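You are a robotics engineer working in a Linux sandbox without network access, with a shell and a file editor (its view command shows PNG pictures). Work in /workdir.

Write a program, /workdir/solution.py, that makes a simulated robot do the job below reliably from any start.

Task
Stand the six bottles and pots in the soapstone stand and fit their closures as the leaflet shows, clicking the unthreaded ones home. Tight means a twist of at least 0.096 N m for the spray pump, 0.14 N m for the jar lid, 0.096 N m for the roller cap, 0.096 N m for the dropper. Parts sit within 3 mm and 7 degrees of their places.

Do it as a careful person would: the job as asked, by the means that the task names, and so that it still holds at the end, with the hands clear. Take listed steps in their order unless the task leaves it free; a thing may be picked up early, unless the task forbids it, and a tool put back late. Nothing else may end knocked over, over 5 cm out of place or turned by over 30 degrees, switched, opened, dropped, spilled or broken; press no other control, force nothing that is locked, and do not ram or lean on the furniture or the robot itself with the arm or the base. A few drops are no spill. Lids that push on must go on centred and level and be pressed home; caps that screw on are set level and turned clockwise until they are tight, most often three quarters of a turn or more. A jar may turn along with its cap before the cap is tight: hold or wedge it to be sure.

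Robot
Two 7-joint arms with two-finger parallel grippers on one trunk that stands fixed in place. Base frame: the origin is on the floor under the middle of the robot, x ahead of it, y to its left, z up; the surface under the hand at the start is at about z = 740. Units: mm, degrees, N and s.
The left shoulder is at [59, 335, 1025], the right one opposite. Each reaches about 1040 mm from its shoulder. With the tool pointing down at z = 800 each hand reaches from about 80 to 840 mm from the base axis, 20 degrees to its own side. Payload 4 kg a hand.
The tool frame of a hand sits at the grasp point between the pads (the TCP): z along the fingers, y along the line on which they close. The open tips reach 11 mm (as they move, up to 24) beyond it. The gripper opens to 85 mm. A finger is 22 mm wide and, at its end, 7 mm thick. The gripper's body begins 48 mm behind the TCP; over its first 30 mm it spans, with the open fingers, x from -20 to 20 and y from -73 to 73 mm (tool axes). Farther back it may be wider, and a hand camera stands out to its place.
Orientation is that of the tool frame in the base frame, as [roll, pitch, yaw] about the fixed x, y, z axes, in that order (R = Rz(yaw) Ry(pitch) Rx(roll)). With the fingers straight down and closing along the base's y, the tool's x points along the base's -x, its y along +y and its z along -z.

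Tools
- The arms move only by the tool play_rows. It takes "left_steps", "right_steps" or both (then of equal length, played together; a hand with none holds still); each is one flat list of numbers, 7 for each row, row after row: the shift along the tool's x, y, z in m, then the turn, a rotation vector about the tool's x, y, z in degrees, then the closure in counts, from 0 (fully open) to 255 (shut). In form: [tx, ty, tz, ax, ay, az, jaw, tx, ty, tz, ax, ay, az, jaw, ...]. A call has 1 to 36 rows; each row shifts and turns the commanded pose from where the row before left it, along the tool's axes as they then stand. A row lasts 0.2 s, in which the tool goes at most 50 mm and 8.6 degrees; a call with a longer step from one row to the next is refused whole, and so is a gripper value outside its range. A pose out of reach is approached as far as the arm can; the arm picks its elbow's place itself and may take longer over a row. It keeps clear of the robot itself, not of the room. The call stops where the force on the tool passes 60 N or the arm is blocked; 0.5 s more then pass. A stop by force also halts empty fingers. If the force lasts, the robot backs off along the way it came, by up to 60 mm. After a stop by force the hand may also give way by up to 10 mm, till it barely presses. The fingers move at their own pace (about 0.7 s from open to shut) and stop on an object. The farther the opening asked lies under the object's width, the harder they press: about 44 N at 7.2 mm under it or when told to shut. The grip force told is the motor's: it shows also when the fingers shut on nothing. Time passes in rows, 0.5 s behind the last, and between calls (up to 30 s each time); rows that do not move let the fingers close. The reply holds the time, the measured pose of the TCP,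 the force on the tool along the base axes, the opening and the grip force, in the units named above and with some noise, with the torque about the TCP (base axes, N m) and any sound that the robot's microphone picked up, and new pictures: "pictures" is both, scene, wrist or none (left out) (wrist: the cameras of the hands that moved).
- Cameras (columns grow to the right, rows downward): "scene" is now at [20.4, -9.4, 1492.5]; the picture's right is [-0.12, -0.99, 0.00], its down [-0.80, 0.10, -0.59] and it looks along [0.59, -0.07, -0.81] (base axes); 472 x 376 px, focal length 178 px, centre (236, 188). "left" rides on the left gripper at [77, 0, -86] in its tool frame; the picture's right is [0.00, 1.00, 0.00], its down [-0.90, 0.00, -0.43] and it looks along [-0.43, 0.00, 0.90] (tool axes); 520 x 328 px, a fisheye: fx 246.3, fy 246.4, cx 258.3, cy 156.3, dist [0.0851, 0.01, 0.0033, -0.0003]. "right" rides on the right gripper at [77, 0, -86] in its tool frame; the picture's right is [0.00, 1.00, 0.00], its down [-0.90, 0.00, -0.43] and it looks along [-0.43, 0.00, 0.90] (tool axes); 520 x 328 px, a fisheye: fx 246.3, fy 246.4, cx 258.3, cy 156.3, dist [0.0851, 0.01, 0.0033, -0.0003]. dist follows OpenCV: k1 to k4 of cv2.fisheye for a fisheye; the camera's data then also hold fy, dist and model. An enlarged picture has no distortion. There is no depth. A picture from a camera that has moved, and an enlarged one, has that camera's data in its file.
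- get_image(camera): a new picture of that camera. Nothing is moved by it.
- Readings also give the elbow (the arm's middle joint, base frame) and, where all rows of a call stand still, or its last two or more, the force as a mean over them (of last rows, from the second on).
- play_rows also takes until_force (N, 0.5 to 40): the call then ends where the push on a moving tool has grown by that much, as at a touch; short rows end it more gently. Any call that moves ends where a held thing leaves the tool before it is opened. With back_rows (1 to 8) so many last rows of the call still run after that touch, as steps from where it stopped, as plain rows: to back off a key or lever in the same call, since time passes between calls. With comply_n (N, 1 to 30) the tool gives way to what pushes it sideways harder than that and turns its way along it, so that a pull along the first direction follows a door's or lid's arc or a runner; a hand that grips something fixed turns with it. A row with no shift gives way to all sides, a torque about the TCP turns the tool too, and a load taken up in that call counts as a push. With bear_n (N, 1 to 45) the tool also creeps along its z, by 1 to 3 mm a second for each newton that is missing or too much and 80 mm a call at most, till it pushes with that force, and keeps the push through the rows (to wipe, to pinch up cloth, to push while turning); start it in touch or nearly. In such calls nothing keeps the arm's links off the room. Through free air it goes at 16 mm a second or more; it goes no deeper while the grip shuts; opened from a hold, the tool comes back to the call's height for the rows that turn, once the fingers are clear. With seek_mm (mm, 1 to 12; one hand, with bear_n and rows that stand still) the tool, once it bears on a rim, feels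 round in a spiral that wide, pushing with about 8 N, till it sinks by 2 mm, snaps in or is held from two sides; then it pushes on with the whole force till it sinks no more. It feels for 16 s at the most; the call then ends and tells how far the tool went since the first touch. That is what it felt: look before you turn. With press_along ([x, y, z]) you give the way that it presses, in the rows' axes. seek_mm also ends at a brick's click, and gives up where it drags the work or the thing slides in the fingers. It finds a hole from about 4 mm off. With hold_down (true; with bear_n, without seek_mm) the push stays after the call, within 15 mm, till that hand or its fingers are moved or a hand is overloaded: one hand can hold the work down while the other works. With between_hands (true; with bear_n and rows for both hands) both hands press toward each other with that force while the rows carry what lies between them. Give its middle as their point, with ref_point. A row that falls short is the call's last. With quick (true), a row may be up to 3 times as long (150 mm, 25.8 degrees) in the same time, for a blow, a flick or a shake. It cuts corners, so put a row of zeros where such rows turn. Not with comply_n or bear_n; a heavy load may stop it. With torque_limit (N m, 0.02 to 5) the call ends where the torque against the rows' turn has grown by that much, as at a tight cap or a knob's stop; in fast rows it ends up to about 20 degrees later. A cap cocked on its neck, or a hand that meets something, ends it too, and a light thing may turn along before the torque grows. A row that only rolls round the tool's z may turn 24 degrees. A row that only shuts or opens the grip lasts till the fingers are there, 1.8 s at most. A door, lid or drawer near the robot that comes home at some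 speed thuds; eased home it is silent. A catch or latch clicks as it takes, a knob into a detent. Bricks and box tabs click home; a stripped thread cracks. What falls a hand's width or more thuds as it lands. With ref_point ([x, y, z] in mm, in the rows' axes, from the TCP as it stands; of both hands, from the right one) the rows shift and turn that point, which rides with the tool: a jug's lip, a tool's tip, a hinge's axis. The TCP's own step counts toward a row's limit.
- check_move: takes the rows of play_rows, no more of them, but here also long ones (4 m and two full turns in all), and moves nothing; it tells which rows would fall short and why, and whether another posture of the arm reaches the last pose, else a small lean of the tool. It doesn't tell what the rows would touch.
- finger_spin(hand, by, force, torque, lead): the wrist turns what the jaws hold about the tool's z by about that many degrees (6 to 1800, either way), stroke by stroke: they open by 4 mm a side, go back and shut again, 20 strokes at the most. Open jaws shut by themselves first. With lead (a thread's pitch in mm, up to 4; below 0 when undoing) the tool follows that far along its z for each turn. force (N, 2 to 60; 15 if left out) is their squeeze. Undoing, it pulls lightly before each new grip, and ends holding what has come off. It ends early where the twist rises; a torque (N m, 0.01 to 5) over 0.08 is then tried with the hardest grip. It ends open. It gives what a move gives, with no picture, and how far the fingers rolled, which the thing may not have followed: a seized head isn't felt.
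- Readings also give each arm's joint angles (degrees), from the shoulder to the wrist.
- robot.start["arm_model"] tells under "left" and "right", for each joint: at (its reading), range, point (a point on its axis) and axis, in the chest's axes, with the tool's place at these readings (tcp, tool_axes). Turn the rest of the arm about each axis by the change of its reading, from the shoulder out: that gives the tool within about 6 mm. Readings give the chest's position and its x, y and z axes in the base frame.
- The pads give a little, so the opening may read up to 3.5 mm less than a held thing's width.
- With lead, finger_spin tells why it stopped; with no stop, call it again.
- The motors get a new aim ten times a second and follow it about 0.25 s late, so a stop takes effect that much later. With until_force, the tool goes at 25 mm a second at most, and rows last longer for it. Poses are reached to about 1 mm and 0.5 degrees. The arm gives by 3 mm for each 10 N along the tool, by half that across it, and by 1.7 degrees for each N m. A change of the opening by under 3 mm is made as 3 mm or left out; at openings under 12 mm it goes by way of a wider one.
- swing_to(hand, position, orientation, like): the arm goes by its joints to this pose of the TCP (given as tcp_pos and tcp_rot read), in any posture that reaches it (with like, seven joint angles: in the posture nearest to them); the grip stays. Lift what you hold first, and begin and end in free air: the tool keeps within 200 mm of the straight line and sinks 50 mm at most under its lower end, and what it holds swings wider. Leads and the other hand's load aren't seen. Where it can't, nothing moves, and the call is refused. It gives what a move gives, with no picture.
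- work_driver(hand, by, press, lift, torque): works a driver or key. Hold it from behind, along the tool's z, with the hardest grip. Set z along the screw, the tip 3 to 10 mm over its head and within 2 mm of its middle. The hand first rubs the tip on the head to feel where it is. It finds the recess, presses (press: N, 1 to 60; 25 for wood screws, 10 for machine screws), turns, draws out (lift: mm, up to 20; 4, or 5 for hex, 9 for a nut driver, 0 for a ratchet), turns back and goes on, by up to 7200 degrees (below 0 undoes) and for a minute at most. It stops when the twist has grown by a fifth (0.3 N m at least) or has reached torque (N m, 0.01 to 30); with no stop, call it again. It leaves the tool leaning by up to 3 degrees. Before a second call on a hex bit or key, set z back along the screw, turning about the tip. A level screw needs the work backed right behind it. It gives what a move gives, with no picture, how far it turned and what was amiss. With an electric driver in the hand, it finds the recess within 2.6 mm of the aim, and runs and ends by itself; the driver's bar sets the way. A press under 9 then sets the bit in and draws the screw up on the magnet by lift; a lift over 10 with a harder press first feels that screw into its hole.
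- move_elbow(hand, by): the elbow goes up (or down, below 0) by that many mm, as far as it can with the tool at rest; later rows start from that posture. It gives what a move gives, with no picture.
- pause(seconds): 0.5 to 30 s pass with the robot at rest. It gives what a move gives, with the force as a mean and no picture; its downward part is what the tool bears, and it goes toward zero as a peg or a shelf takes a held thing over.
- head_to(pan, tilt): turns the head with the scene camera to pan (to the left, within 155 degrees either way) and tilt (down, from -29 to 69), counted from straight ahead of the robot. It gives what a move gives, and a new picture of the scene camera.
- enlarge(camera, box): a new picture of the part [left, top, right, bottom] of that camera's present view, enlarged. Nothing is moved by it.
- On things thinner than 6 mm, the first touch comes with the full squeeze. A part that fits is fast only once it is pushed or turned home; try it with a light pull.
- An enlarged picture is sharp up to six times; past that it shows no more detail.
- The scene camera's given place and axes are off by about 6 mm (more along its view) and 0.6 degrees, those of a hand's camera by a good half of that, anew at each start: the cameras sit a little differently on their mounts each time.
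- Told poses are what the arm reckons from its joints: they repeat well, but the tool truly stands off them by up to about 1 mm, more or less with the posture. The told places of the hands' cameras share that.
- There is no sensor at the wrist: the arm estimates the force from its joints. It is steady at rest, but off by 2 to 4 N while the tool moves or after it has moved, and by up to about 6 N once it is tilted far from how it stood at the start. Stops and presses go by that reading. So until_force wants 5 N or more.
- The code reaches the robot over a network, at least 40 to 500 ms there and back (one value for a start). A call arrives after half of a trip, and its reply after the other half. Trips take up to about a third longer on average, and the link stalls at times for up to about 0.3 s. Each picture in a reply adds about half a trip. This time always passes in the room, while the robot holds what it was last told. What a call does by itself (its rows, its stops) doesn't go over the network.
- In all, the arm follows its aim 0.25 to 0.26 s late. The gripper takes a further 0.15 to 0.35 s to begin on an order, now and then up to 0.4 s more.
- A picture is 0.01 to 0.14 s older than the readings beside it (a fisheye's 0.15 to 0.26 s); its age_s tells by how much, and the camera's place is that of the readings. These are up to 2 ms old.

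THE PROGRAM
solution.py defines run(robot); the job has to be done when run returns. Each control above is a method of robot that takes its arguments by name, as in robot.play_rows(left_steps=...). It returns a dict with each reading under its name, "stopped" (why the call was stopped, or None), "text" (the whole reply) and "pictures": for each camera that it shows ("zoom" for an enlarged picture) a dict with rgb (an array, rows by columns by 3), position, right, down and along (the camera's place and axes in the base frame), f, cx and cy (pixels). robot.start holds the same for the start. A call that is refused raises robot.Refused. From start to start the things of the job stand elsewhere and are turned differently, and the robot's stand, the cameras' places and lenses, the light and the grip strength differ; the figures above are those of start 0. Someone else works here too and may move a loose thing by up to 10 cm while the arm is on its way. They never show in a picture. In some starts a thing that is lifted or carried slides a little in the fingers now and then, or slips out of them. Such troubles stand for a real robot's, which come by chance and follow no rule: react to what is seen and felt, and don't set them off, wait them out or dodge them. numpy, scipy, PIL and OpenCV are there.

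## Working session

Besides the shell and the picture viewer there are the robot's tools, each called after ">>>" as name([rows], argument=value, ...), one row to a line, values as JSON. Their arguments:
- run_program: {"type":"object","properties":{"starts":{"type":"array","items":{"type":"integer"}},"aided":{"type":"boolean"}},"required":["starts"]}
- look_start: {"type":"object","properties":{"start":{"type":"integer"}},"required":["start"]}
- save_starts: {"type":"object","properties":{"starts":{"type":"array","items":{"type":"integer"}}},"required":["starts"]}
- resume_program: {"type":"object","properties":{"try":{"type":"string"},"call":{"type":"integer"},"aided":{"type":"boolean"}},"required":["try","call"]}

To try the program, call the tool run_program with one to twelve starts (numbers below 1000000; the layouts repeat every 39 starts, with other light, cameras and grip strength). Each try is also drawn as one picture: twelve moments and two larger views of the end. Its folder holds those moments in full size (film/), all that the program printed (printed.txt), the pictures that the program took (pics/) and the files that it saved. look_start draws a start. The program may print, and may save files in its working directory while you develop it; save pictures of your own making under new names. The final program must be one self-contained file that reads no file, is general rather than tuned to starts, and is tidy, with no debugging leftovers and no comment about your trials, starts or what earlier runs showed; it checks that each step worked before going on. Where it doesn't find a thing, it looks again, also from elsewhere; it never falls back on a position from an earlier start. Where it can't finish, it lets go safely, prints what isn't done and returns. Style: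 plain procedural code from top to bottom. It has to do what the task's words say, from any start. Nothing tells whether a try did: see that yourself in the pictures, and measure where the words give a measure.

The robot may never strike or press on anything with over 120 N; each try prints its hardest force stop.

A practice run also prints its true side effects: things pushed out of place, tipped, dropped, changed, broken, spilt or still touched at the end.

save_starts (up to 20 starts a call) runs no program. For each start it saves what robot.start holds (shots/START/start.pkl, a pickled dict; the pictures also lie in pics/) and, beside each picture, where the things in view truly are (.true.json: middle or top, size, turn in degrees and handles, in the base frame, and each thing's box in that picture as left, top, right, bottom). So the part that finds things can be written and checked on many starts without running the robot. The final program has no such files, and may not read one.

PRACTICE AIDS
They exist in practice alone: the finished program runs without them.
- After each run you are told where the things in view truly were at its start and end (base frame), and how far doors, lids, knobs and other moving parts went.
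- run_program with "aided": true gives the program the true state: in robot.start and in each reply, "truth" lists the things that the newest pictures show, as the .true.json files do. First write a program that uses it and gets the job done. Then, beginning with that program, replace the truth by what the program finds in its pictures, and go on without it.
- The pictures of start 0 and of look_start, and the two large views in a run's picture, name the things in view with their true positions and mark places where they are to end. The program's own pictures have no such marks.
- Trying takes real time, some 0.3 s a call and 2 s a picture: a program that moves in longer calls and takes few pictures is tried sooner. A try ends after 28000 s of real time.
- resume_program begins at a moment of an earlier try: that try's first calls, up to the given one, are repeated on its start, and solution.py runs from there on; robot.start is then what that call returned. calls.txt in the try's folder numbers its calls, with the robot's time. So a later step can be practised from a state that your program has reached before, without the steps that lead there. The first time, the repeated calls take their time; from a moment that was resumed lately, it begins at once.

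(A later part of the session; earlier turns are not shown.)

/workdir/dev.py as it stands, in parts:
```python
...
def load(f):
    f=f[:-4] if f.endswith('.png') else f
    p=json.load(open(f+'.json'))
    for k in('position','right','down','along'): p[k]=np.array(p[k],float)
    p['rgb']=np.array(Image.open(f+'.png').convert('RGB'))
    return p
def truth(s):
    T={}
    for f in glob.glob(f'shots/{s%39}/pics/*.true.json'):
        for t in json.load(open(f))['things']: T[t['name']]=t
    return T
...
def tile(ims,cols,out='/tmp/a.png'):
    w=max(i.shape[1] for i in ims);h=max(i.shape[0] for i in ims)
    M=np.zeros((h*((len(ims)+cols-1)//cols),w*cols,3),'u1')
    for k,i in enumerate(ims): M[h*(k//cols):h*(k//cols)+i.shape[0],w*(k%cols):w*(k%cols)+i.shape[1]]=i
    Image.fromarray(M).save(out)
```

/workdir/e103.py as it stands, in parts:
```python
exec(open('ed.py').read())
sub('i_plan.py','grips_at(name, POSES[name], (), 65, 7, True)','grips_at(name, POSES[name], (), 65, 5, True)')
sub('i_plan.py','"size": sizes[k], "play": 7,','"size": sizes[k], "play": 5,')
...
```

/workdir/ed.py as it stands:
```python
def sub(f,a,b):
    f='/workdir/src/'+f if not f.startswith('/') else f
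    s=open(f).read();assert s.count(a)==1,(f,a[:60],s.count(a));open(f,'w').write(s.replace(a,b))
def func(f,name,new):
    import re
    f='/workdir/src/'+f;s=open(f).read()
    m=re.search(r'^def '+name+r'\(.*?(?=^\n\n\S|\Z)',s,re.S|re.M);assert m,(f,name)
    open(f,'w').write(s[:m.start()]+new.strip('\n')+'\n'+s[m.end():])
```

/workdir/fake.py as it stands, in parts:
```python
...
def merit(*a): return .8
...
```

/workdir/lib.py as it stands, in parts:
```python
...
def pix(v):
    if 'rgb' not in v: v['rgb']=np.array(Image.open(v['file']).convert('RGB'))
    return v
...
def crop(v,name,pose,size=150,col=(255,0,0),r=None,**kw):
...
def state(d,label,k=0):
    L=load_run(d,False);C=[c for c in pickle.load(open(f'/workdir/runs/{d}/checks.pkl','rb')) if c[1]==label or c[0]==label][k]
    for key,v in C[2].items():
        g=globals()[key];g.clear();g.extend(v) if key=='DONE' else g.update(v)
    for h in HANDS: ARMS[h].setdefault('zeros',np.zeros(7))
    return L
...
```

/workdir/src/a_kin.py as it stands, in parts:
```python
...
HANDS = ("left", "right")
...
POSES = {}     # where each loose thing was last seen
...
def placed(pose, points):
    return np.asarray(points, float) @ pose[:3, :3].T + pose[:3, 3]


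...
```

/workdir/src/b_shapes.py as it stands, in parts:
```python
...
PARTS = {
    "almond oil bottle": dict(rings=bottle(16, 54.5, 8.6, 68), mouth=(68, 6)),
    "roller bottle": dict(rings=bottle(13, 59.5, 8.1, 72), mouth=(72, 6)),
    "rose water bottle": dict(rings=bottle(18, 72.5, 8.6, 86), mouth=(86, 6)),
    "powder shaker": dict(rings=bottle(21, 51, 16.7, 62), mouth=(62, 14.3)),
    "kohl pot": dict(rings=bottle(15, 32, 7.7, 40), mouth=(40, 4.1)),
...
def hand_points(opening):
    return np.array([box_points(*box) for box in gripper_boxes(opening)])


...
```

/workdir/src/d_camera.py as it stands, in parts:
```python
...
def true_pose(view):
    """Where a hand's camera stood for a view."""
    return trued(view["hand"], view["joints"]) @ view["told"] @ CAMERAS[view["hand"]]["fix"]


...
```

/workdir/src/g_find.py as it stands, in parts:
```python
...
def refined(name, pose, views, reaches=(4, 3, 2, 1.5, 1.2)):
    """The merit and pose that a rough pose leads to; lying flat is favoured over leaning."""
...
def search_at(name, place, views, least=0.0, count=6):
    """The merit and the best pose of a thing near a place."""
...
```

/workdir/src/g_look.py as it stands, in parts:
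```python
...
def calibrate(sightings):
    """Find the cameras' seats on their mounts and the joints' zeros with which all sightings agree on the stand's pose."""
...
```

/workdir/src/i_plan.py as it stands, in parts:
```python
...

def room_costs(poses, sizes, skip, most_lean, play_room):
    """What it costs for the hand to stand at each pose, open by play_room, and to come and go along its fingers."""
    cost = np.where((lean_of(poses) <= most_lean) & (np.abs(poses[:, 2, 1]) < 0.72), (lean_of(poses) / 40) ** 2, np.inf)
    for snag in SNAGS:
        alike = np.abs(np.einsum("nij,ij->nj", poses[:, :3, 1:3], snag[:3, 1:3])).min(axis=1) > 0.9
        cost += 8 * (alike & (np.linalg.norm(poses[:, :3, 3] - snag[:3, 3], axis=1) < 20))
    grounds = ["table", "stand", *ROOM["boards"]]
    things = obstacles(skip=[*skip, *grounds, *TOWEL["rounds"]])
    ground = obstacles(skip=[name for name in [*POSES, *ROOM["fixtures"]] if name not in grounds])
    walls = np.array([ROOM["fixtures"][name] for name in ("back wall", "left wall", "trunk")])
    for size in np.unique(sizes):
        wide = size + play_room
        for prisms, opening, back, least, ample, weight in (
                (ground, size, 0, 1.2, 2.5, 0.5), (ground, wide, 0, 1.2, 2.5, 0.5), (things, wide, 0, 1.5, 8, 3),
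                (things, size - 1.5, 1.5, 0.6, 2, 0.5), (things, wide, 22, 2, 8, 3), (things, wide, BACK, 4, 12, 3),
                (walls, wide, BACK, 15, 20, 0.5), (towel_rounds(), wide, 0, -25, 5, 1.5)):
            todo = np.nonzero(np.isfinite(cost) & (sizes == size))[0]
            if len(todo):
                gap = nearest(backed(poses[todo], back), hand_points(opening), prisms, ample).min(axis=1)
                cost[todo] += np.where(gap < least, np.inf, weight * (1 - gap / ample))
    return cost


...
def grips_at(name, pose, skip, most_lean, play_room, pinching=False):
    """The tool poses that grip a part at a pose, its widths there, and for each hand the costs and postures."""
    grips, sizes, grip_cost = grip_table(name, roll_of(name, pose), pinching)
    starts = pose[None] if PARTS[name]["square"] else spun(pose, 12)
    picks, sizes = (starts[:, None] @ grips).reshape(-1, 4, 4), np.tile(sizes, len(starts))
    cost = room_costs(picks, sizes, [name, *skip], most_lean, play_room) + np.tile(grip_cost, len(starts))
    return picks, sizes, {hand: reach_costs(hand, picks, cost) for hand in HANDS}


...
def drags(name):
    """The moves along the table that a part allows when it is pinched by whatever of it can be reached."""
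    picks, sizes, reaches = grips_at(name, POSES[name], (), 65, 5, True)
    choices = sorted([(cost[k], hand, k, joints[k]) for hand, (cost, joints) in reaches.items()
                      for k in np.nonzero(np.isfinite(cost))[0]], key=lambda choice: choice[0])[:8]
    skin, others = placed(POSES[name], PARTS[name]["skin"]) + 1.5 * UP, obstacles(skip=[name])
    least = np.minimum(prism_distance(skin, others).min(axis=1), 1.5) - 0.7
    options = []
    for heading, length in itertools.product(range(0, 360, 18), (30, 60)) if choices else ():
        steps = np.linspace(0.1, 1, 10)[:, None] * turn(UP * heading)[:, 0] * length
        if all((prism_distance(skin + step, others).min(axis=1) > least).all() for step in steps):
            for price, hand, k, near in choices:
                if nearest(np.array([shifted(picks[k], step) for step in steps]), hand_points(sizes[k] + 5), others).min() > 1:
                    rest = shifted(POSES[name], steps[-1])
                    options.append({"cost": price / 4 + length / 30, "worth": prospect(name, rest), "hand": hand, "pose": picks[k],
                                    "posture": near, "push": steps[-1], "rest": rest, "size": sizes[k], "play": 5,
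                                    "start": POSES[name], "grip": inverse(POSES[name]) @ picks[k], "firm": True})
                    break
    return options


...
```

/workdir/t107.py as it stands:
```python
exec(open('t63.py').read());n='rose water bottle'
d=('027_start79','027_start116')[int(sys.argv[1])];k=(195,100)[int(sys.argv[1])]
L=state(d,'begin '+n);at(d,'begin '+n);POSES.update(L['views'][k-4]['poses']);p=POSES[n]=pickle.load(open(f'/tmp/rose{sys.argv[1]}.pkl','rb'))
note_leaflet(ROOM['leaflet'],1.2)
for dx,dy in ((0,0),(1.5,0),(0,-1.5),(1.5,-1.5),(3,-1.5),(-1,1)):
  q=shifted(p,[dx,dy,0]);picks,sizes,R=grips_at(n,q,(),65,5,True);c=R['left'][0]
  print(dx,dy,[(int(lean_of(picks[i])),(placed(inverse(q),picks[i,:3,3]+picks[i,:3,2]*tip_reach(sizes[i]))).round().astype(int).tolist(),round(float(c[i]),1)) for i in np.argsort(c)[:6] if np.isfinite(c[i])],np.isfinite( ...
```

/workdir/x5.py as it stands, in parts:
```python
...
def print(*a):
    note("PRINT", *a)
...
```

```bash
cd /workdir; cat > e104.py <<'E'
exec(open('ed.py').read())
sub('i_plan.py','def room_costs(poses, sizes, skip, most_lean, play_room):','def room_costs(poses, sizes, skip, most_lean, play_room, slack=0.0):')
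sub('i_plan.py','np.where(gap < least, np.inf, weight * (1 - gap / ample))','np.where(gap < least - slack, np.inf, weight * (1 - gap / ample) + 2 * (gap < least))')
sub('i_plan.py','most_lean, play_room) + np.tile(grip_cost, len(starts))\n    return picks','most_lean, play_room, 1.2 * pinching) + np.tile(grip_cost, len(starts))\n    return picks')
sub('i_plan.py','hand_points(sizes[k] + 5), others).min() > 1:','hand_points(sizes[k] + 5), others).min() > 0:')
E
python3 e104.py; python3 t107.py 0 > /tmp/o0.txt 2>&1 & python3 t107.py 1 | cut -c1-200; wait; cat /tmp/o0.txt | cut -c1-200; W=170 ./sh.sh 027_start96 | grep -n "spray pump\|SETB\|PRINT" | head -30; cat sh.sh
```

```text
0 0 [(28, [4, -4, -2], 8.2), (28, [4, -4, -3], 8.4), (28, [4, -4, -2], 9.4), (28, [4, -4, -3], 9.7), (28, [4, -4, -4], 10.8), (28, [4, -4, -4], 12.1)] 17
1.5 0 [(28, [4, -4, -3], 8.6), (28, [4, -4, -4], 9.1), (28, [4, -4, -3], 9.9), (28, [4, -4, -4], 10.4), (28, [4, -4, -2], 10.8), (28, [4, -4, -2], 12.1)] 11
0 -1.5 [(28, [4, -4, -2], 8.2), (28, [4, -4, -3], 8.4), (28, [4, -4, -2], 9.4), (28, [4, -4, -3], 9.7), (28, [4, -4, -4], 10.8), (28, [4, -4, -4], 12.1)] 18
1.5 -1.5 [(28, [4, -4, -4], 9.1), (28, [4, -4, -4], 10.4), (28, [4, -4, -3], 11.2), (28, [4, -4, -3], 12.5), (15, [4, -4, -4], 13.4), (15, [4, -4, -5], 13.5)] 8
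3 -1.5 [(28, [4, -4, -4], 11.6), (28, [4, -4, -4], 12.9), (41, [5, -5, -2], 15.4)] 3
-1 1 [(28, [4, -4, 0], 7.5), (28, [4, -4, -2], 8.0), (28, [4, -4, 0], 8.8), (28, [4, -4, -2], 9.3), (28, [4, -4, -3], 10.4), (15, [2, -2, -1], 11.1)] 24
0 0 [(17, [3, 0, -1], 10.5), (17, [5, 0, -4], 11.6), (17, [5, 0, -3], 11.6), (17, [5, 0, -5], 11.6), (17, [5, 0, -1], 13.8), (30, [3, 0, 1], 16.6)] 7
1.5 0 [(17, [5, 0, -4], 12.3), (17, [5, 0, -5], 12.4), (17, [3, 0, -1], 13.1), (17, [5, 0, -3], 14.3)] 4
0 -1.5 [(17, [3, 0, -1], 10.5), (17, [5, 0, -4], 11.9), (17, [5, 0, -3], 11.9), (17, [5, 0, -5], 11.9), (17, [5, 0, -1], 14.0), (30, [3, 0, 1], 16.3)] 7
1.5 -1.5 [(17, [5, 0, -4], 12.3), (17, [5, 0, -5], 12.3), (17, [5, 0, -3], 14.5)] 3
3 -1.5 [(17, [5, 0, -5], 15.1)] 1
-1 1 [(17, [3, 0, 0], 10.1), (17, [3, 0, -1], 10.2), (17, [5, 0, -4], 11.2), (17, [5, 0, -3], 11.3), (17, [5, 0, -5], 11.3), (17, [5, 0, -1], 11.5)] 9
24:382 547s v149 SETBACK roller bottle the roller bottle is not where it was
25:382 547s v149 PRINT Setback: the roller bottle is not where it was.
114:909 1356s v307 inspect spray pump 0.70 <[750.4 76.1 762.7] t89.6> (0.70 0.70)
115:909 1356s v307 plan spray pump l c13.9 w26 pl13 pick21 put75 tipz76 None
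116:913 1365s v308 last look spray pump 0.68 [0.07 0.09 -0.01] [-0.02 0.02 -0. ]
118:915 1370s v308 grip spray pump 26.00 25.90 18.30 (1.00 -0.40 1.50)
119:918 1372s v309 hold spray pump 0.62 0.62 [0.17 -0.23 0.13] [0.05 -0.36 -0.17] 25.90
120:925 1386s v310 hold spray pump 0.43 0.43 [-0.7 0.17 0.06] [0. -0.16 -0. ] 25.90
121:925 1386s v310 seat spray pump (0.40 0.59) [-0.04 -0.33 0.03] [0. 0.01 0. ]
122:929 1394s v311 hold spray pump 0.18 0.18 [-0.44 0.34 -0.18] [-0.01 -0.29 0.03] 25.90
123:929 1394s v311 seat spray pump (0.45 0.69) [0.34 0.03 -0.02] [-0. -0.01 -0. ]
126:943 1421s v314 seated spray pump 0.22 (2.34 4.25 7.08) 
127:943 1421s v314 upright spray pump right 0.00 120 [26. 59. 0. 37. -0. 84. 4.]
136:962 1529s v314 screwed spray pump 724.00 2
138:976 1547s v317 seated spray pump 0.29 (0.24 -0.57 0.14) 
179:1078 1708s v337 SETBACK spray cap the spray cap does not sit right
180:1078 1708s v337 PRINT Setback: the spray cap does not sit right.
198:1171 1822s v371 SETBACK spray cap the spray cap does not go in
199:1171 1822s v371 PRINT Setback: the spray cap does not go in.
212:1572 2273s v548 SETBACK spray cap the spray cap is nowhere to be seen
213:1572 2273s v548 PRINT Setback: the spray cap is nowhere to be seen.
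244:1675 2466s v569 SETBACK roller cap the left hand did not get there: stopped in row 3 (left hand): the held thing left the tool; the commanded pose is now the measured one
245:1675 2466s v569 PRINT Setback: the left hand did not get there: stopped in row 3 (left hand): the held thing left the tool; the commanded pose is now the measured one.
255:2012 2860s v723 SETBACK roller cap the roller cap is nowhere to be seen
256:2012 2860s v723 PRINT Setback: the roller cap is nowhere to be seen.
264:2342 3269s v874 SETBACK roller cap the roller cap is nowhere to be seen
265:2342 3269s v874 PRINT Setback: the roller cap is nowhere to be seen.
294:2538 3664s v940 SETBACK dropper the dropper is not in its place
295:2538 3664s v940 PRINT Setback: the dropper is not in its place.
307:2904 4127s v1102 SETBACK dropper the dropper is nowhere to be seen
#!/bin/bash
# show notes compactly: sh.sh RUN [from] [to]
sed -n "${2:-1},${3:-\$}p" /workdir/runs/$1/notes.txt | sed -E 's/(left|right) joints allow a turn about the tool.s z of: \[[^]]*\]//; s/(left|right) joints allow.*//; s/stopped in row ([0-9]+) \((left|right) hand\): the force on the tool changed[^/]*/TOUCH\1/; s/stopped in row ([0-9]+) \((left|right) hand\): the torque grew[^/]*/TORQUE\1/; s/ None / /; s/\[ +/[/g; s/ +/ /g' | grep -v CHECKPOINT | cut -c1-${W:-210}
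```

```bash
cd /workdir; W=150 ./sh.sh 027_start96 | sed -n '139,312p' | grep -v "press \|  spin\|last look\|arrive\| seat " | cut -c1-150
```

```text
990 1573s v321 inspect spray nozzle 0.77 <[603.2 305.9 750.2] t0.0> (0.77 0.77)
990 1573s v321 plan spray nozzle l c4.1 w15 pl13 pick10 put10 tipz6 None
996 1584s v322 grip spray nozzle 15.00 14.80 48.10 (3.50 0.50 -0.60)
999 1586s v323 hold spray nozzle 0.30 0.30 [-0.17 0.27 0.04] [-0. -0.07 -0. ] 14.80
1005 1594s v324 hold spray nozzle 0.37 0.37 [0.18 0.17 0.35] [-0. -0.17 -0. ] 14.80
1007 1598s v324 down [0.6 -0.25 5.02] [0.9 -0.3 -0.5] 14.80 False
1011 1603s v324 heard: snap
1014 1607s v324 pressed [0.37 -0.12 -0.14] [2.7 -0.3 7.3] 14.80 True
1027 1626s v327 stack [0.02 -0.51 -0. ]
1027 1626s v327 seated spray nozzle 0.34 (2.57 -0.60 1.32) 
1041 1650s v331 inspect spray cap 0.68 <[738.3 33.9 740.4] t0.1> (0.68 0.68)
1041 1650s v331 plan spray cap l c2.2 w26 pl13 pick10 put10 tipz12 None
1047 1662s v332 grip spray cap 26.00 25.90 18.40 (0.30 1.00 0.00)
1050 1664s v333 hold spray cap 0.55 0.55 [0.49 -0.28 0.02] [0.03 -0.23 0.01] 25.90
1055 1674s v334 hold spray cap 0.54 0.54 [0.61 0. 0.14] [0.03 -0.23 0. ] 25.90
1057 1681s v334 down [0.96 -0.93 2.21] [-0.9 0.1 1.5] 25.90 False
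1062 1687s v334 heard: snap
1065 1690s v334 pressed [1.11 -1.11 -1.38] [2.9 0.3 5.8] 25.60 True
1078 1708s v337 stack [0.45 0.12 -0. ]
1078 1708s v337 seated spray cap 0.50 (4.14 0.16 0.41) 
1078 1708s v337 SETBACK spray cap the spray cap does not sit right
1078 1708s v337 PRINT Setback: the spray cap does not sit right.
1087 1720s v340 stand 0.65 <[623.5 -109.1 763.1] t0.0> <[625. -107.7 763.1] t0.0>
1133 1762s v362 board (0.47 5.46) (0.45 5.46) [0.3 0.17 0.05] [0.01 0. -0.07]
1146 1783s v366 inspect spray cap 0.32 <[659.2 -26.1 840.5] t1.6> (0.32 0.29)
1146 1783s v366 plan spray cap r c0.8 w26 pl13 pick2 put0 tipz7 None
1152 1796s v367 grip spray cap 26.00 25.90 18.90 (-0.50 1.30 1.00)
1155 1799s v368 hold spray cap 0.39 0.39 [-0.18 -0.52 -0.22] [0.02 0.15 0. ] 25.90
1158 1802s v369 hold spray cap 0.40 0.40 [-0.02 -0.58 0.18] [0.03 -0.2 -0. ] 25.90
1160 1808s v369 down [0.77 0.46 13.27] [-0.2 2.1 1.8] 25.90 False
1163 1810s v370 hold spray cap 0.39 0.39 [0.01 -0.42 -0.04] [0.02 0.01 0. ] 25.90
1165 1814s v370 down [0.66 0.86 13.21] [0.1 1.3 2.4] 25.90 False
1168 1816s v371 hold spray cap 0.37 0.37 [-0.07 -0.42 -0.04] [0.02 -0.15 0. ] 25.90
1170 1821s v371 down [0.36 -0.09 13.22] [-0.8 0.2 3.2] 25.60 False
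1171 1822s v371 SETBACK spray cap the spray cap does not go in
1171 1822s v371 PRINT Setback: the spray cap does not go in.
1176 1829s v372 hold spray cap 0.41 0.41 [-0.67 -0.44 -0.1 ] [-0. -0.6 -0. ] 25.60
1179 1834s v372 put down 23.84 [1. 0.13 11.82]
1190 1848s v375 stand 0.64 <[622.4 -108.6 763.2] t0.0> <[625. -107.7 763.1] t0.0>
1235 1888s v397 board (0.49 5.45) (0.48 5.46) [0.39 0.02 0.08] [0. 0. -0.04]
1235 1888s v397 review drops spray cap
1252 1928s v402 review drops jar lid
1252 1928s v402 hunt spray cap None (<[787.4 -30.2 753. ] t90.0>)
1272 1963s v406 inspect spray cap -0.16 <[777. -22.9 755.8] t84.5> (-0.24 -0.16)
1366 2057s v450 hunt spray cap 35 ()
1466 2160s v498 hunt spray cap -35 (<[537.5 -770.4 753. ] t90.0>)
1478 2188s v502 inspect spray cap -0.35 <[509.3 -765.8 753.1] t90.0> (-0.45 -0.35)
1572 2273s v548 hunt spray cap 0 ()
1572 2273s v548 SETBACK spray cap the spray cap is nowhere to be seen
1572 2273s v548 PRINT Setback: the spray cap is nowhere to be seen.
1582 2299s v551 stand 0.62 <[620.8 -108.6 763. ] t0.0> <[622.4 -108.6 763.2] t0.0>
1594 2314s v555 inspect roller ball insert 0.46 <[430.2 181.5 750. ] t100.1> (-0.05 0.46)
1594 2314s v555 plan roller ball insert l c14.4 w17 pl13 pick50 put50 tipz7 None
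1602 2335s v556 grip roller ball insert 17.00 16.60 48.60 (4.60 0.70 0.50)
1605 2337s v557 hold roller ball insert 0.30 0.30 [0.17 0.22 -0.02] [0.01 -0.17 0.01] 16.60
1613 2359s v558 hold roller ball insert 0.06 0.06 [0.05 0.01 0.04] [0. -0.02 0. ] 15.10
1615 2364s v558 down [0.12 -0.46 4.37] [0.5 1.8 1.1] 14.40 False
1618 2368s v558 pressed [0.44 -0.8 4.61] [1.5 1. 6.4] 14.40 False
1632 2392s v561 stack [2.15 0.91 -0. ]
1632 2392s v561 seated roller ball insert 0.33 (0.56 0.75 0.67) 
1632 2392s v561 upright roller ball insert right 0.00 0 [20. 53. 0. 52. -0. 76. -0.]
1639 2405s v561 heard: snap
1653 2423s v564 stack [2.26 -0.12 -0. ]
1653 2423s v564 seated roller ball insert 0.32 (0.44 -0.05 0.55) 
1665 2439s v568 inspect roller cap 0.10 <[571. 139.9 761.4] t90.0> (0.01 0.10)
1665 2439s v568 plan roller cap l c8.8 w24 pl13 pick30 put60 tipz18
1674 2464s v569 grip roller cap 23.60 24.10 18.30 (0.80 0.70 1.20)
1675 2466s v569 SETBACK roller cap the left hand did not get there: stopped in row 3 (left hand): the held thing left the tool; the commanded pose is 
1675 2466s v569 PRINT Setback: the left hand did not get there: stopped in row 3 (left hand): the held thing left the tool; the commanded pose is now 
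1689 2495s v572 stand 0.58 <[623.1 -108.6 763.1] t0.0> <[622.4 -108.6 763.2] t0.0>
1704 2511s v577 review drops inner disc
1704 2511s v577 hunt roller cap None (<[573.7 127.2 761.9] t90.0>)
1716 2533s v581 inspect roller cap 0.06 <[574.8 126.9 761.6] t90.0> (0.05 0.06)
1807 2618s v625 hunt roller cap 35 (<[577. 128. 761.9] t90.0> <[842.2 -152.2 740. ] t0.0>)
1819 2662s v629 inspect roller cap 0.02 <[841.7 -152.3 739.9] t0.0> (0.02 -0.07)
1917 2753s v677 hunt roller cap -35 <[576.7 127.8 761.7] t90.0> ()
2012 2860s v723 review drops shaker cap
2012 2860s v723 hunt roller cap 0 <[576.7 127.9 762. ] t90.0> ()
2012 2860s v723 SETBACK roller cap the roller cap is nowhere to be seen
2012 2860s v723 PRINT Setback: the roller cap is nowhere to be seen.
2021 2898s v726 stand 0.61 <[620.7 -108.4 763.1] t0.0> <[622.4 -108.6 763.2] t0.0>
2036 2915s v731 hunt roller cap None ()
2128 3012s v775 hunt roller cap 35 (<[576.9 128.2 761.9] t90.0> <[998.2 -206.4 740. ] t0.0>)
2141 3058s v779 inspect roller cap 0.07 <[574.4 128.4 761.8] t90.0> (-0.10 0.07)
2246 3160s v828 hunt roller cap -35 <[576.7 127.8 761.7] t90.0> ()
2342 3269s v874 review drops dropper
2342 3269s v874 hunt roller cap 0 <[576.7 127.9 761.9] t90.0> ()
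2342 3269s v874 SETBACK roller cap the roller cap is nowhere to be seen
2342 3269s v874 PRINT Setback: the roller cap is nowhere to be seen.
2352 3311s v877 stand 0.57 <[620.4 -108.3 763.1] t0.0> <[622.4 -108.6 763.2] t0.0>
2368 3332s v882 hunt dropper <[745.8 -593.3 760.9] t91.2> ()
2380 3369s v886 inspect dropper 0.23 <[746. -595.9 760.6] t89.8> (0.23 0.23)
2471 3453s v930 hunt dropper 35 <[745.5 -595.9 759. ] t89.8> ()
2471 3453s v930 plan dropper r c15.2 w25 pl13 pick21 put75 tipz58 None
2477 3494s v931 grip dropper 24.80 24.50 18.80 (1.50 2.00 1.00)
2480 3496s v932 hold dropper 0.45 0.45 [0.32 -0.65 0.26] [0.02 -0.55 0.09] 24.50
2488 3512s v933 hold dropper 0.30 0.30 [0.51 -0.8 0.29] [-0.03 -0.25 -0.1 ] 24.50
2492 3519s v934 hold dropper 0.34 0.34 [0.28 -0.71 -0.12] [-0.08 -0.85 -0.32] 24.50
2493 3523s v934 down [0.82 -0.12 5.81] [1.7 1.6 4.6] 24.50 False
2504 3536s v937 stack [-0.85 0.44 -0. ]
2504 3536s v937 seated dropper 0.23 (2.42 4.63 0.57) 
2504 3536s v937 upright dropper right 0.00 120 [13. 50. 0. 60. -0. 70. 17.]
2508 3554s v937 spin 120.00 2 [-0.27 0.43 1.54] 
2510 3566s v937 spin 120.00 2 [-0.27 -0.37 2.54] 
2512 3578s v937 spin 120.00 2 [0.03 0.72 3.54] 
2514 3590s v937 spin 120.00 2 [-0.21 0.12 4.54] 
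2516 3602s v937 spin 120.00 2 [0.61 -0.1 5.44] 
2518 3614s v937 spin 120.00 2 [-0.09 -0.27 5.24] 
2520 3630s v937 spin 2.00 2 [0.29 0.06 5.34] the twist at the wrist rose to the torque asked for
2522 3643s v937 spin 2.00 2 [0.46 0.97 4.74] the twist at the wrist rose to the torque asked for
2523 3644s v937 screwed dropper 724.00 2
2538 3664s v940 stack [-0.22 1.14 0. ]
2538 3664s v940 seated dropper 0.14 (3.97 0.21 0.87) 
2538 3664s v940 SETBACK dropper the dropper is not in its place
2538 3664s v940 PRINT Setback: the dropper is not in its place.
2548 3681s v943 stand 0.59 <[622.8 -109. 763.2] t0.0> <[622.4 -108.6 763.2] t0.0>
2563 3698s v948 hunt dropper None ()
2655 3805s v992 review drops roller cap
2655 3805s v992 review drops jar lid
2655 3805s v992 hunt dropper 35 (<[260.7 410.2 794.6] t126.2> <[217.6 249.1 830. ] t180.0> <[354.5 482.3 752.4] t90.0>)
2670 3859s v996 inspect dropper -0.35 <[241. 381.5 752.7] t90.1> (-0.45 -0.35)
2682 3874s v1000 inspect dropper -0.36 <[204.8 176.7 752.4] t90.0> (-0.46 -0.36)
2694 3887s v1004 inspect dropper -0.19 <[355.5 487.4 737.3] t84.8> (-0.19 -0.19)
2794 3985s v1052 hunt dropper -35 (<[171.3 155.5 752.4] t90.0>)
2807 4035s v1056 inspect dropper -0.30 <[231.3 148.5 743.5] t80.7> (-0.42 -0.30)
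2904 4127s v1102 hunt dropper 0 ()
2904 4127s v1102 SETBACK dropper the dropper is nowhere to be seen
2904 4127s v1102 PRINT Setback: the dropper is nowhere to be seen.
2913 4164s v1105 stand 0.66 <[620.9 -108.5 763. ] t0.0> <[622.4 -108.6 763.2] t0.0>
2929 4182s v1110 hunt dropper None ()
3019 4285s v1154 review drops spray cap
3019 4285s v1154 hunt dropper 35 (<[221.8 -381.2 752.4] t90.0> <[217.6 249.1 830. ] t180.0> <[193.5 379.7 752.4] t90.0> <[354.5 482.1 752.4] t90.0>)
```

```bash
cd /workdir; cat > t109.py <<'E'
exec(open('lib.py').read());n='roller cap'
L=state('027_start96','begin '+n);rows=[]
for k in (568,581):
    V=[pix(v) for v in L['views'][k-4:k]];POSES.update(V[0]['poses']);print(POSES[n].round(1)[:3,2:].T)
    F=[refined(n,POSES[n],V),search_at(n,placed(POSES[n],PARTS[n]['middle']),V,count=8)]
    for s,q in F: print(round(s,2),q[:3,3],q[:3,2],[round(merit(n,q,[v]),2) for v in V])
    p=max(F,key=lambda p:p[0])[1]
    rows.append(np.hstack([crop(v,n,p,350,r=34) for v in V]))
print(truth(96%39).get(n))
Image.fromarray(np.vstack(rows)).save('/tmp/a.png')
E
python3 t109.py
```

```text
[[  0.4  -0.9   0. ]
 [573.8 140.6 761.9]]
0.01 [573.   140.71 761.71] [ 0.39 -0.92  0.  ] [np.float64(-0.3), np.float64(0.07), np.float64(0.04), np.float64(0.03)]
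0.1 [571.03 139.85 761.42] [ 0.47 -0.88  0.  ] [np.float64(-0.22), np.float64(0.0), np.float64(0.16), np.float64(0.2)]
[[  0.5  -0.9   0. ]
 [573.7 127.2 761.9]]
0.05 [574.65 127.   761.75] [ 0.47 -0.89  0.  ] [np.float64(-0.29), np.float64(0.07), np.float64(0.2), np.float64(-0.0)]
0.06 [574.76 126.92 761.61] [ 0.45 -0.89  0.  ] [np.float64(-0.29), np.float64(0.13), np.float64(0.2), np.float64(-0.04)]
{'name': 'roller cap', 'centre': [580.0, 127.0, 762.0], 'size': [24.0, 24.0, 30.0], 'yaw': 116.0, 'tilt': 90, 'foot_top_z': [750.0, 774.0], 'box': [203, 134, 226, 155]}
```

View /tmp/a.png

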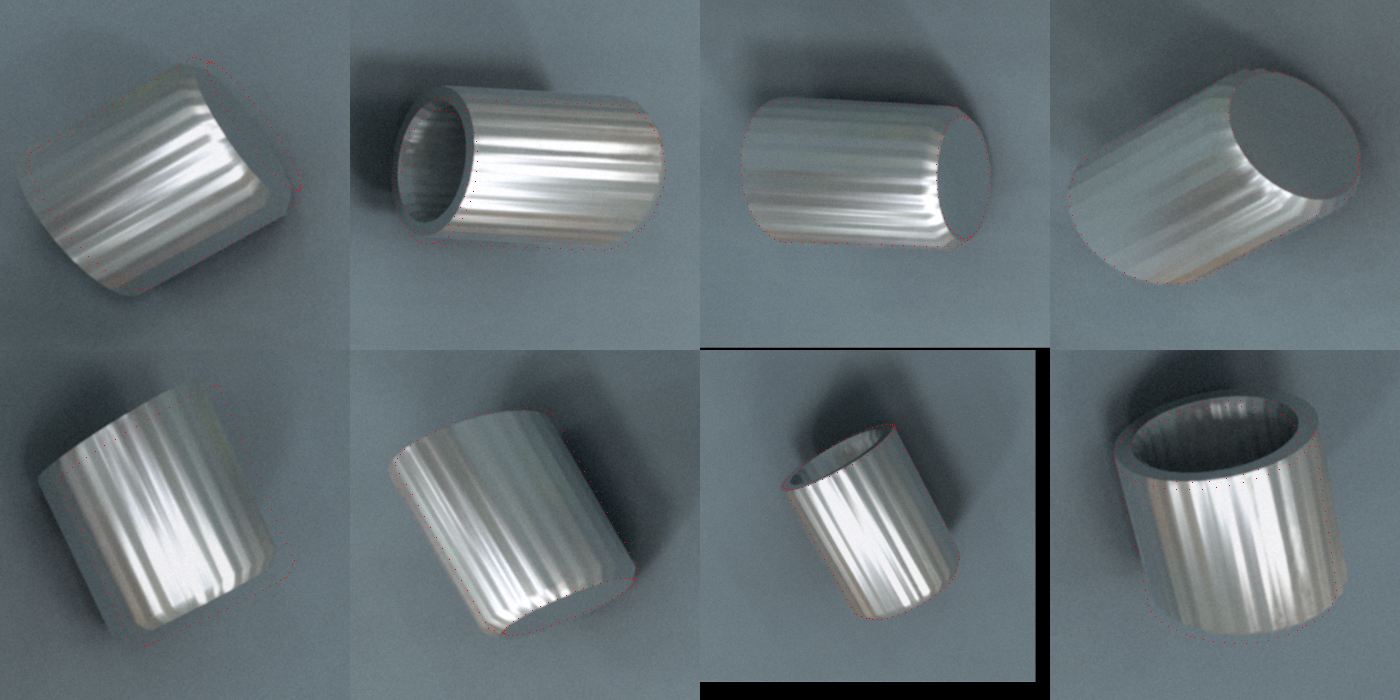

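```bash
cd /workdir; cat t102.py | head -40
```

```text
exec(open('lib.py').read())
import re
for d in sys.argv[1:]:
    L=state(d,'begin almond oil bottle');old={h:CAMERAS[h]['fix'] for h in HANDS};oldst=POSES['stand']
    out,st,C,A=pickle.load(open(f'/tmp/cal_{d}.pkl','rb'))
    for h in HANDS: ARMS[h]['zeros']=np.zeros(7)
    t=time.time();calibrate([(dict(hand=h,joints=o['joints'],told=o['told']),o['seen']) for h in HANDS for o in out[h]]);t=time.time()-t
    newst=POSES['stand'];T=truth(int(d.split('start')[1]));R=[]
    for l in open(f'runs/{d}/notes.txt'):
        m=re.match(r'\d+ \d+s v(\d+) inspect (.*) (0\.[1-9]\d) <\[(.*)\] t0\.\d>',l)
        if not m or m[2] not in T or m[2] in MIRRORING: continue
        k,n=int(m[1]),m[2];V=[pix(v) for v in L['views'][k-4:k]];POSES.clear();POSES.update(V[0]['poses'])
        if n not in POSES or np.linalg.norm(POSES[n][:2,3]-T[n]['centre'][:2])>5 or POSES[n][2,2]<.9: continue
        row=[]
        for new in (0,1):
            for v in V: v['pose']=true_pose(v) if new else v['told']@old[v['hand']]
            p=fit(n,POSES[n],V,(4,3,2,1.5,1.2),(8,8,4,1,1,12));row.append(np.r_[merit(n,p,V),err(n,p,T)[:3]])
        R.append(row);print(n,V[0]["hand"],*row)
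    R=np.array(R)
    print(d[4:],'%.0fs'%t,oldst[:3,3].round(1),newst[:3,3].round(1),T['soapstone stand']['centre'],'merit',R[:,:,0].mean(0).round(3),'rms old',np.sqrt((R[:,0,1:]**2).mean(0)),'new',np.sqrt((R[:,1,1:]**2).mean(0)),'z',R[:,:,3].mean(0),'dq',np.abs([ARMS[h]['zeros'] for h in HANDS]).max(1))
```

```bash
cd /workdir; ls /tmp/cal_*; cat > t109.py <<'E'
exec(open('lib.py').read());n='roller cap';d='027_start96'
L=state(d,'begin '+n);rows=[]
out,st,C,A=pickle.load(open(f'/tmp/cal_{d}.pkl','rb'))
calibrate([(dict(hand=h,joints=o['joints'],told=o['told']),o['seen']) for h in HANDS for o in out[h]])
for k in (568,581,779):
    V=[pix(v) for v in L['views'][k-4:k]];POSES.update(V[0]['poses']);print([(v['hand'],v['joints'].round()) for v in V])
    for v in V: v['pose']=true_pose(v)
    F=[refined(n,POSES[n],V),search_at(n,placed(POSES[n],PARTS[n]['middle']),V,count=8)]
    for s,q in F: print(round(s,2),q[:3,3],q[:3,2],np.array([round(merit(n,q,[v]),2) for v in V]))
    p=max(F,key=lambda p:p[0])[1]
    rows.append(np.hstack([crop(v,n,p,300,r=30) for v in V]))
Image.fromarray(np.vstack(rows)).save('/tmp/a.png')
E
python3 t109.py
```

```text
/tmp/cal_026_start42.pkl
/tmp/cal_026_start43.pkl
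/tmp/cal_026_start49.pkl
/tmp/cal_026_start59.pkl
/tmp/cal_026_start61.pkl
/tmp/cal_026_start63.pkl
/tmp/cal_026_start65.pkl
/tmp/cal_026_start68.pkl
/tmp/cal_026_start70.pkl
/tmp/cal_026_start74.pkl
/tmp/cal_026_start76.pkl
/tmp/cal_026_start77.pkl
/tmp/cal_027_start102.pkl
/tmp/cal_027_start116.pkl
/tmp/cal_027_start79.pkl
/tmp/cal_027_start84.pkl
/tmp/cal_027_start85.pkl
/tmp/cal_027_start87.pkl
/tmp/cal_027_start89.pkl
/tmp/cal_027_start91.pkl
/tmp/cal_027_start92.pkl
/tmp/cal_027_start94.pkl
/tmp/cal_027_start95.pkl
/tmp/cal_027_start96.pkl
[('right', array([ 43.,  39.,  -8.,  98.,  36.,  36., -77.])), ('right', array([ 36.,  57., -42.,  71.,  57.,  54., -60.])), ('right', array([33., 58., -1., 47.,  1., 75., -4.])), ('right', array([ 34.,  52.,   5.,  65.,  -5.,  63., -29.]))]
0.23 [574.1  140.18 761.5 ] [ 0.44 -0.9   0.  ] [-0.04  0.21  0.18  0.21]
0.23 [574.1  140.19 761.49] [ 0.44 -0.9   0.  ] [-0.04  0.21  0.18  0.21]
[('right', array([ 32.,  39.,   5.,  97., -33.,  40.,  86.])), ('right', array([ 25.,  68.,   1.,  32., -20.,  73.,  70.])), ('right', array([43., 60., 10., 39., -9., 82., 54.])), ('right', array([ 38.,  52., -21.,  70.,  19.,  62.,  29.]))]
0.25 [576.61 127.75 761.45] [ 0.46 -0.89  0.  ] [0.09 0.18 0.16 0.16]
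0.25 [576.61 127.75 761.46] [ 0.46 -0.89  0.  ] [0.09 0.18 0.16 0.16]
[('right', array([ 16.,  50., -12.,  73., -13.,  60., 103.])), ('right', array([ 24.,  69.,  -3.,  29., -16.,  74.,  68.])), ('right', array([ 38.,  52., -22.,  70.,  19.,  62.,  29.])), ('right', array([27., 49., -8., 67.,  6., 65., -5.]))]
0.2 [576.67 127.9  761.67] [ 0.47 -0.88  0.  ] [0.05 0.2  0.2  0.01]
0.21 [576.67 127.9  761.67] [ 0.47 -0.88  0.  ] [0.05 0.2  0.21 0.01]
```

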